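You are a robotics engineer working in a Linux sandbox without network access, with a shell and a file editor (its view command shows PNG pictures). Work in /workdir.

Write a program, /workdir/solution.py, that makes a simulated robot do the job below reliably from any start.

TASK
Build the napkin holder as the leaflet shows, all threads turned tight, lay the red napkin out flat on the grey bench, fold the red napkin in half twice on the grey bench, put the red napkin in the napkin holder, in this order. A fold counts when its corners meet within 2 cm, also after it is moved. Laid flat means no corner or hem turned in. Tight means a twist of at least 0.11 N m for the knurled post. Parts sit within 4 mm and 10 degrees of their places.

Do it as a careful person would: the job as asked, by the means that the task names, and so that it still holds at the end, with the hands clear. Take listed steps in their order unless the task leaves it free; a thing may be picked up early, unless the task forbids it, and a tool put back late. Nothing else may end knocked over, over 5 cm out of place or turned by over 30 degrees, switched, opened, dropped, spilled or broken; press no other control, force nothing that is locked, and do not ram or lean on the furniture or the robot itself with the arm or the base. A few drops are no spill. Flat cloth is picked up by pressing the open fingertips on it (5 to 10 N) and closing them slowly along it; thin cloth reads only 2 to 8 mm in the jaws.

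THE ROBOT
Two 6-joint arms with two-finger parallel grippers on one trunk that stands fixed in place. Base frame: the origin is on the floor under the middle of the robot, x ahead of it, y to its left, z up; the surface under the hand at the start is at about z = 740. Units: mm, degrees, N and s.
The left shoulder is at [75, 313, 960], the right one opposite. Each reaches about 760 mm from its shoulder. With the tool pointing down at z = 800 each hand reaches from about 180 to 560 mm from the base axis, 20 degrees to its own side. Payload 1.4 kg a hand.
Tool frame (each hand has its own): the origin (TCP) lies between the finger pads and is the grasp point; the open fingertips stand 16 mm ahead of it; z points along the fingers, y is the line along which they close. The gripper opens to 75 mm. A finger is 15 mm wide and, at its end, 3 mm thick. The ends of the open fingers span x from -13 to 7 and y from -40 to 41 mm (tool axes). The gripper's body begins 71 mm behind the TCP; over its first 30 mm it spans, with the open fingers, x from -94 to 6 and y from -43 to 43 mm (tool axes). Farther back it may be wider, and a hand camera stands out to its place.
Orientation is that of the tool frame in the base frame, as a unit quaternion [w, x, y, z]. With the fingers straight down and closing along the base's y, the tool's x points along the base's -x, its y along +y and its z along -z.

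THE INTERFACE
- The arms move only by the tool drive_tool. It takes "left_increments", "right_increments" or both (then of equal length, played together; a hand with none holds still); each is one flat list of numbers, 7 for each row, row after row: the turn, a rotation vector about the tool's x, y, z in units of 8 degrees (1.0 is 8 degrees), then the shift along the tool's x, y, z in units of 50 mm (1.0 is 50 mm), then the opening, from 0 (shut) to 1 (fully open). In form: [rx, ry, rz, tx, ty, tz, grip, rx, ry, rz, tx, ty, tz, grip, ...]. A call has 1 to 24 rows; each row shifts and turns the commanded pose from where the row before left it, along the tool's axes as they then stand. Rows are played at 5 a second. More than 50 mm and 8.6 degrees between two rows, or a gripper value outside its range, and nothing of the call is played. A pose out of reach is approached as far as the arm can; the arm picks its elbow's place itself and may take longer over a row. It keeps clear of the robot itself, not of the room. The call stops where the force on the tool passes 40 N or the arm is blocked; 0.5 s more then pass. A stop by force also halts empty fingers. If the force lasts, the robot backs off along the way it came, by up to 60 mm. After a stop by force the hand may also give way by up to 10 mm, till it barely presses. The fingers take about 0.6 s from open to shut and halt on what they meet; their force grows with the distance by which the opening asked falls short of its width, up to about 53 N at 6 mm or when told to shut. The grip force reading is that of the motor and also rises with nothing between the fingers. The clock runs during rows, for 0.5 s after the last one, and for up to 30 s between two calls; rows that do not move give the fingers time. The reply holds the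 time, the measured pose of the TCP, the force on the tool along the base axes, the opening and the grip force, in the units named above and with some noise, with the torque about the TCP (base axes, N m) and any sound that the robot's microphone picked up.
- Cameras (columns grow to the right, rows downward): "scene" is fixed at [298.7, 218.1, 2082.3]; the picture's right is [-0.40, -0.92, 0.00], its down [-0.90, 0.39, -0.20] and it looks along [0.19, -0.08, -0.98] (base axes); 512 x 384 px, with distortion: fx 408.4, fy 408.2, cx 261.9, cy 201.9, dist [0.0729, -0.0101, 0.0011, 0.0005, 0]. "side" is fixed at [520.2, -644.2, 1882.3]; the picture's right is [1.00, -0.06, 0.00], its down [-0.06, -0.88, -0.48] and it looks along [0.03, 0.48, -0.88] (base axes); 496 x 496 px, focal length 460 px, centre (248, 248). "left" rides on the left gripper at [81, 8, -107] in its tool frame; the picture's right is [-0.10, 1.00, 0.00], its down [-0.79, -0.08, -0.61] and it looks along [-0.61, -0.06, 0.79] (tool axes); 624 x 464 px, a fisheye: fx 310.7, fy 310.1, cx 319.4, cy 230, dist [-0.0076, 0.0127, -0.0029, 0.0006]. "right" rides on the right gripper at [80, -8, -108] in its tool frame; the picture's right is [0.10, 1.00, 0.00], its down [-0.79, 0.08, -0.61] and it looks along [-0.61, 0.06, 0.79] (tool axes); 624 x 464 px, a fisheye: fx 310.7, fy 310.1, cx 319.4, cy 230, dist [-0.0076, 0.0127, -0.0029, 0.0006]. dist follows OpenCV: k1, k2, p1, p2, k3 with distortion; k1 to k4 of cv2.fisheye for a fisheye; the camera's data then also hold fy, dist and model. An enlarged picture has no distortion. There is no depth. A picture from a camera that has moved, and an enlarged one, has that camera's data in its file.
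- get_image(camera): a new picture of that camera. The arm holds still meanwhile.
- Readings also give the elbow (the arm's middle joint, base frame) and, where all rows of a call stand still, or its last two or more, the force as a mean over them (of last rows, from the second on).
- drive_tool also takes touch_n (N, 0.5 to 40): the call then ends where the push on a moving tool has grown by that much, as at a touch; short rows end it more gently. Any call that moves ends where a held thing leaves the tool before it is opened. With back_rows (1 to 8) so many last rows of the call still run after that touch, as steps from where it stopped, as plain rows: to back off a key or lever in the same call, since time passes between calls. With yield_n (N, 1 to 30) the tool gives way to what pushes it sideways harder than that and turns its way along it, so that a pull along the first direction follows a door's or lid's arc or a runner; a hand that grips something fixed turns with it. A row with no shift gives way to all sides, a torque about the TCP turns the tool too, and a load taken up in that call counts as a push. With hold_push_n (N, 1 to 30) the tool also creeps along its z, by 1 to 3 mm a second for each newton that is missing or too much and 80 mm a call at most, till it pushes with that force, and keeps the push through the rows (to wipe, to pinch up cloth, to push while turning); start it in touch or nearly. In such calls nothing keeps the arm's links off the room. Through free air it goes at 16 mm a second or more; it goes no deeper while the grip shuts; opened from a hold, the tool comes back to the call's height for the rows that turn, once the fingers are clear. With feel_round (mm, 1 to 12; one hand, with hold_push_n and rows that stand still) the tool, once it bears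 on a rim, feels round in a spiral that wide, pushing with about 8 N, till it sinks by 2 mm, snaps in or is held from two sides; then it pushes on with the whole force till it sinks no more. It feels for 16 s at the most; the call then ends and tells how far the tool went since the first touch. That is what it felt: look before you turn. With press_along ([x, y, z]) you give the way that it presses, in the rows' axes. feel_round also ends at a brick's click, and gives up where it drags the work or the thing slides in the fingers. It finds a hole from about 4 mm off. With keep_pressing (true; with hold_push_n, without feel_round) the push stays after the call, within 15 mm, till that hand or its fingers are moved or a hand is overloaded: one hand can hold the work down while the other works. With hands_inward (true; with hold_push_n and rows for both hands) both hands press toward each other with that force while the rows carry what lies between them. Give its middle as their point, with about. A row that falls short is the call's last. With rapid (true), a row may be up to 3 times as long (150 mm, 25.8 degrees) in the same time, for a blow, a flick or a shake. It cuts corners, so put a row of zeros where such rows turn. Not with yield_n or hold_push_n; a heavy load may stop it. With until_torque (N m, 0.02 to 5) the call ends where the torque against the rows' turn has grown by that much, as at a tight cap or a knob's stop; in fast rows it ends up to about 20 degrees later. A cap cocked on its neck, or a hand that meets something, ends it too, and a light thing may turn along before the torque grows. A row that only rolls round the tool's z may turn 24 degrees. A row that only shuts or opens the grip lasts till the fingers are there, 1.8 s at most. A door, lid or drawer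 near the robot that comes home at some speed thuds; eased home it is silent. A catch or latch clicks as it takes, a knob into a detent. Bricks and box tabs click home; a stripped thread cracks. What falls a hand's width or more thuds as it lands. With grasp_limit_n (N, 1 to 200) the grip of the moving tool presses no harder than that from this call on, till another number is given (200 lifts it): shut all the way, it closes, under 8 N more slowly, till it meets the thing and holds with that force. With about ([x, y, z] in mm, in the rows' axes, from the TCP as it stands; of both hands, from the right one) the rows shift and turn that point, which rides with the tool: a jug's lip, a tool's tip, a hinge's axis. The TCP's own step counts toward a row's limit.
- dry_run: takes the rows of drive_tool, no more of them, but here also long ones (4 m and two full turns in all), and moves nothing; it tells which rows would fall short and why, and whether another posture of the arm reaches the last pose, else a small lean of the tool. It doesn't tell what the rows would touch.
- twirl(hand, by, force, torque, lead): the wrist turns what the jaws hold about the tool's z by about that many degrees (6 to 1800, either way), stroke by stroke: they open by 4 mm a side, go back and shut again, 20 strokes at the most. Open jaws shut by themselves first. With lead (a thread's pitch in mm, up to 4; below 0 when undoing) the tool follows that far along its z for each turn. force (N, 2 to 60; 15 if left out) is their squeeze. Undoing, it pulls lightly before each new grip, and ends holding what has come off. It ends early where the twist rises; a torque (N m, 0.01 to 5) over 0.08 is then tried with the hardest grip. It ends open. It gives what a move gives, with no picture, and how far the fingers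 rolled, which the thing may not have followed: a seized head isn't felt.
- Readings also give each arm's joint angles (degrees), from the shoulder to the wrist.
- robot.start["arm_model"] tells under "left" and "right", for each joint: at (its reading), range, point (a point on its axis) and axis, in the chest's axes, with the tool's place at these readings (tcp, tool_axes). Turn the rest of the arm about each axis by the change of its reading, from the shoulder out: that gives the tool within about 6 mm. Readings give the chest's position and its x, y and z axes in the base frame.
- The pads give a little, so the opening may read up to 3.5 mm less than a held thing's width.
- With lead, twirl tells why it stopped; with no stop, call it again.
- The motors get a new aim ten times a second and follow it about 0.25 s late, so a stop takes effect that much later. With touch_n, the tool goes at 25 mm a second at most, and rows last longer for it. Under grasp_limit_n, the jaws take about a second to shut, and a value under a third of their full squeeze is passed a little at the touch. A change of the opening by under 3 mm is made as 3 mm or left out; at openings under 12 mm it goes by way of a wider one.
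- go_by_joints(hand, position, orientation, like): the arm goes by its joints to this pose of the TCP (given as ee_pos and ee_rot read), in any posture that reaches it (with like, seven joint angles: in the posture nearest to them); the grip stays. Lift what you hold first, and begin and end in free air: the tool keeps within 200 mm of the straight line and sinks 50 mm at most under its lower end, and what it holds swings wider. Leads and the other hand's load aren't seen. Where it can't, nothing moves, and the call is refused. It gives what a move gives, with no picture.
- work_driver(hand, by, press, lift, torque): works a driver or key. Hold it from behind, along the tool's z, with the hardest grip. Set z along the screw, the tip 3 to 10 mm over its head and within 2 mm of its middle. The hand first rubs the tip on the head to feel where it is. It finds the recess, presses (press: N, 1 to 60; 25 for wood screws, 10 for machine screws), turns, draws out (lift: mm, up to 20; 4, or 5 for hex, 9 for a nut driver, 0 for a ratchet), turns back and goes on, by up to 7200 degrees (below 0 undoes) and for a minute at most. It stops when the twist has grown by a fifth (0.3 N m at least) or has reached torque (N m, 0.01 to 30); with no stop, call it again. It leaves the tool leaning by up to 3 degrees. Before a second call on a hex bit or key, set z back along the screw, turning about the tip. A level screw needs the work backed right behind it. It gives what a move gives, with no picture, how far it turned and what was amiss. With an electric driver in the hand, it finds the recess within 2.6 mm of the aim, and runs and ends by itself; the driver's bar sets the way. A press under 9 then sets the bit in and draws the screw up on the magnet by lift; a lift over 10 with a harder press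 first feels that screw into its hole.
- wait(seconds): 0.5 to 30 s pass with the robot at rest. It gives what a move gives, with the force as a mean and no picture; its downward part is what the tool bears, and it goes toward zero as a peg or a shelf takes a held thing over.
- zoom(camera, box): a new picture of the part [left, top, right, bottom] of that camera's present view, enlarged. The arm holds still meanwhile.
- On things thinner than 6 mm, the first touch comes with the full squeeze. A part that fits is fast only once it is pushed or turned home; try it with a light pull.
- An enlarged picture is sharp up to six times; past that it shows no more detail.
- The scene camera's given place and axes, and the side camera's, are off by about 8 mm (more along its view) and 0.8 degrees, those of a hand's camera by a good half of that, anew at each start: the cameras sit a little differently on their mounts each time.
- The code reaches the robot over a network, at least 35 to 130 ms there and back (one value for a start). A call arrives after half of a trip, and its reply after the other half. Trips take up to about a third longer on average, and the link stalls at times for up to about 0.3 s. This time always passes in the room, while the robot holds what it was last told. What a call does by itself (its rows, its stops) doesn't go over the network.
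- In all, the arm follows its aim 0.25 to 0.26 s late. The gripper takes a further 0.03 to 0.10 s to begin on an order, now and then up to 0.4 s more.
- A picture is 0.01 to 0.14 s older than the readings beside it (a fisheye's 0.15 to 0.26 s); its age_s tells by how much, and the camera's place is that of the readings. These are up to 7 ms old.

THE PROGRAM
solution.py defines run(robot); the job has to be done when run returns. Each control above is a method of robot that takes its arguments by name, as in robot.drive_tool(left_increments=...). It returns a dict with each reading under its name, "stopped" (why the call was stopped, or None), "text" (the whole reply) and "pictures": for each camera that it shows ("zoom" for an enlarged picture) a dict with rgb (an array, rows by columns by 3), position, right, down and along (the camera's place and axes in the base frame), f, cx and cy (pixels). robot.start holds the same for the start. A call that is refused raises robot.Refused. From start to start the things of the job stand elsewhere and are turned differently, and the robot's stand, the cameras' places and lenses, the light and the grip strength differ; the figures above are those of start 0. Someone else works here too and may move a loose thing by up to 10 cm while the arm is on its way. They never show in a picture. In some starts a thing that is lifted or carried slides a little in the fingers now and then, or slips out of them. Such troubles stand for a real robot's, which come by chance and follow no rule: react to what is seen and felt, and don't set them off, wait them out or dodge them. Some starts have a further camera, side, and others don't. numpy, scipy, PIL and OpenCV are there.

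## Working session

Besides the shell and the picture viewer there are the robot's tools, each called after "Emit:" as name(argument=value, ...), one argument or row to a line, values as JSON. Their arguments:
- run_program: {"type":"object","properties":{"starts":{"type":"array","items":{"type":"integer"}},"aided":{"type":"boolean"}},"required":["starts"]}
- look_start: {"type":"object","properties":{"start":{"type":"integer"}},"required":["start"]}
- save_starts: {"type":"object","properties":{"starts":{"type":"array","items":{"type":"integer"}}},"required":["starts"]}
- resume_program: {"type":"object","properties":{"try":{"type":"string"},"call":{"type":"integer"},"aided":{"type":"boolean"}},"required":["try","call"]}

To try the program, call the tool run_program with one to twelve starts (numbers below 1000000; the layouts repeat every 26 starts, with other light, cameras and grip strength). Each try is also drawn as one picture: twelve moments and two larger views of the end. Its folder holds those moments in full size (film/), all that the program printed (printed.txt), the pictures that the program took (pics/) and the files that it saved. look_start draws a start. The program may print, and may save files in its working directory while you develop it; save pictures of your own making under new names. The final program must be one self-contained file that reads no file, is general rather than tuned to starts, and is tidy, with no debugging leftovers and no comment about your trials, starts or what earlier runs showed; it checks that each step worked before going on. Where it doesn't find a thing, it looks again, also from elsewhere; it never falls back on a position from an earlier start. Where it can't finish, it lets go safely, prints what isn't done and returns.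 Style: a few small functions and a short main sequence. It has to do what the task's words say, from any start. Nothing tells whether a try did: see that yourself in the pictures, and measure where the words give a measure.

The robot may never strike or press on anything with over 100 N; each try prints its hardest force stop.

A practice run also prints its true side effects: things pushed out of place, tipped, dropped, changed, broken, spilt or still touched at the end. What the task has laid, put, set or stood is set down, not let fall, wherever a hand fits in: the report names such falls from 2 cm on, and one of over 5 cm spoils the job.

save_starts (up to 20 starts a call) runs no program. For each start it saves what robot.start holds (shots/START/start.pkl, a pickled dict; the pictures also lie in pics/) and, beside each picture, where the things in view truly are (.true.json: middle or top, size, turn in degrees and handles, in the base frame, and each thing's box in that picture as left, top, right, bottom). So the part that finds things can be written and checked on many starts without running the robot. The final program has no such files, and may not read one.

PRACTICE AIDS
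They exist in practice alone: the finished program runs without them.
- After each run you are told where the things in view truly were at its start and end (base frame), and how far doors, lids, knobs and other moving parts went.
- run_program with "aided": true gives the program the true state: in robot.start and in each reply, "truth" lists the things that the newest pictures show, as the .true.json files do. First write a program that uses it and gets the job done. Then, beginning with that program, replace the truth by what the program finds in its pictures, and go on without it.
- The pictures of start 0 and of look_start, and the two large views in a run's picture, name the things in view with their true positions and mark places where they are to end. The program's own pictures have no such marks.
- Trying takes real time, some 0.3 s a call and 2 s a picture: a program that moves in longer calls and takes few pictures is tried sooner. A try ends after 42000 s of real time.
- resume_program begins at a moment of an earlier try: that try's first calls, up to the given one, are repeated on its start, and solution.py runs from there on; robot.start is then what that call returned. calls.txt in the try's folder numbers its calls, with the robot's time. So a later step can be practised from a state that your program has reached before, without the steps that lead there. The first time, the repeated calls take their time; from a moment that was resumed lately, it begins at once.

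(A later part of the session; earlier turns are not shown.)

Emit:
resume_program(
  try="090_start3",
  call=73,
  aided=true,
)

```text
start 3: the program ran to its end; ended at 179 s after 39 calls; force stops 0; side effects: none; picture: runs/137_start3/film.png
truly, at the start (base frame, mm): napkin holder middle [508.0, -368.0, 752.0], turned 42.0 degrees; name plate middle [340.0, 391.0, 769.0], turned -103.0 degrees; wire rail middle [527.0, 383.0, 778.0], turned -103.0 degrees; knurled post middle [647.0, 407.0, 751.0], turned 43.0 degrees; wire rail middle [510.0, 315.0, 778.0], turned -103.0 degrees; knurled post middle [386.0, 378.0, 760.0], turned -58.0 degrees; red napkin middle [506.0, -6.0, 759.0], its own corners [[539.0, 16.0, 741.0], [593.0, -76.0, 742.0], [491.0, -103.0, 741.0], [377.0, 105.0, 741.0]], 24% lying open; grey bench top [648.0, -20.0, 740.0], turned -90.0 degrees; napkin holder top [508.0, -368.0, 752.0], turned 42.0 degrees; rail board middle [465.0, 361.0, 755.0], turned -103.0 degrees
truly, at the end (base frame, mm): napkin holder middle [508.0, -368.0, 752.0], turned 42.0 degrees; name plate middle [340.0, 391.0, 769.0], turned -103.0 degrees; wire rail middle [527.0, 383.0, 778.0], turned -103.0 degrees; knurled post middle [647.0, 407.0, 751.0], turned 43.0 degrees; wire rail middle [510.0, 315.0, 778.0], turned -103.0 degrees; knurled post middle [386.0, 378.0, 760.0], turned -58.0 degrees; red napkin middle [446.0, 44.0, 742.0], its own corners [[398.0, 231.0, 742.0], [410.0, -143.0, 743.0], [355.0, -145.0, 741.0], [353.0, 230.0, 741.0]], 47% lying open; grey bench top [648.0, -20.0, 740.0], turned -90.0 degrees; napkin holder top [508.0, -368.0, 752.0], turned 42.0 degrees; rail board middle [465.0, 361.0, 755.0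], turned -103.0 degrees
f1 369 530 x -28  -27  341  341 y 188 -187 -193  180 z -1  -1   3  -1 11
  hem -58.4 -1.0 54 67
  swing 223 438 x 133  135  -59  -60 y 190 -187 -189  186 z104 109  -1  -1 2.5
  down  57 383 x  -9   -6  -59  -60 y 190 -188 -189  186 z 22  20  -1  -1 [[-0.0, 184.0, 34.0], [3.0, -183.0, 36.0]]
 laid  55 378 x -15   -5  -60  -60 y 187 -187 -189  186 z  0   1  -1  -1
```

Emit:
resume_program(
  try="090_start2",
  call=71,
  aided=true,
)

```text
start 2: the program ran to its end; ended at 178 s after 40 calls; force stops 0; side effects: none; picture: runs/138_start2/film.png
truly, at the start (base frame, mm): napkin holder middle [501.0, -301.0, 752.0], turned -152.0 degrees; name plate middle [334.0, 392.0, 769.0], turned -69.0 degrees; wire rail middle [491.0, 491.0, 778.0], turned -69.0 degrees; knurled post middle [388.0, 492.0, 757.0], turned -115.0 degrees; wire rail middle [517.0, 426.0, 778.0], turned -69.0 degrees; knurled post middle [673.0, 387.0, 751.0], turned 4.0 degrees; red napkin middle [492.0, 147.0, 760.0], its own corners [[519.0, 202.0, 741.0], [597.0, 111.0, 741.0], [521.0, 47.0, 741.0], [347.0, 227.0, 741.0]], 24% lying open; grey bench top [648.0, 80.0, 740.0], turned -90.0 degrees; napkin holder top [501.0, -301.0, 752.0], turned -152.0 degrees; rail board middle [453.0, 439.0, 755.0], turned -69.0 degrees
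truly, at the end (base frame, mm): napkin holder middle [501.0, -301.0, 752.0], turned -152.0 degrees; name plate middle [334.0, 392.0, 769.0], turned -69.0 degrees; wire rail middle [491.0, 491.0, 778.0], turned -69.0 degrees; knurled post middle [388.0, 492.0, 757.0], turned -115.0 degrees; wire rail middle [517.0, 426.0, 778.0], turned -69.0 degrees; knurled post middle [673.0, 387.0, 751.0], turned 4.0 degrees; red napkin middle [424.0, 116.0, 742.0], its own corners [[384.0, 307.0, 742.0], [385.0, -67.0, 742.0], [328.0, -64.0, 741.0], [337.0, 303.0, 741.0]], 51% lying open; grey bench top [648.0, 80.0, 740.0], turned -90.0 degrees; napkin holder top [501.0, -301.0, 752.0], turned -152.0 degrees; rail board middle [453.0, 439.0, 755.0], turned -69.0 degrees
f1 368 525 x -25  -28  340  341 y 192 -186 -185  184 z -1  -1  -1  -1 10
  hem -87.3 4.1 58 67
  swing 240 445 x 151  163  -60  -59 y 188 -186 -178  189 z 99  88  -1  -1 10.5
  down  58 378 x  -5   -7  -59  -59 y 195 -183 -178  190 z 19  15  -1  -1 [[-1.0, 187.0, 33.0], [4.0, -180.0, 34.0]]
 laid  57 375 x -12   -2  -60  -59 y 194 -180 -178  189 z  0   0  -1  -1
```

```bash
cd /workdir/dev; rm -f ../a.png; ../py grid2.py 137_start3 4 400 300 f1down f1 138_start2/f1down 138_start2/f1
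```

```text
(no output)
```

View /workdir/a.png

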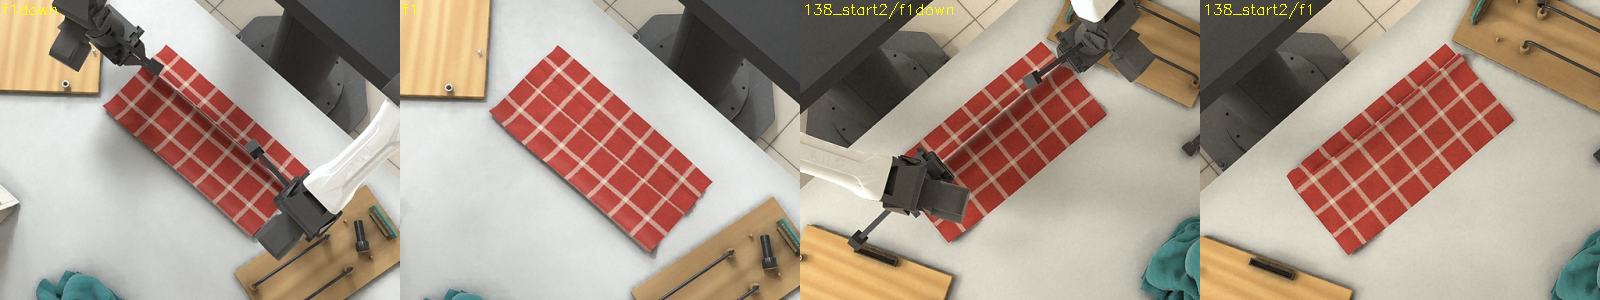

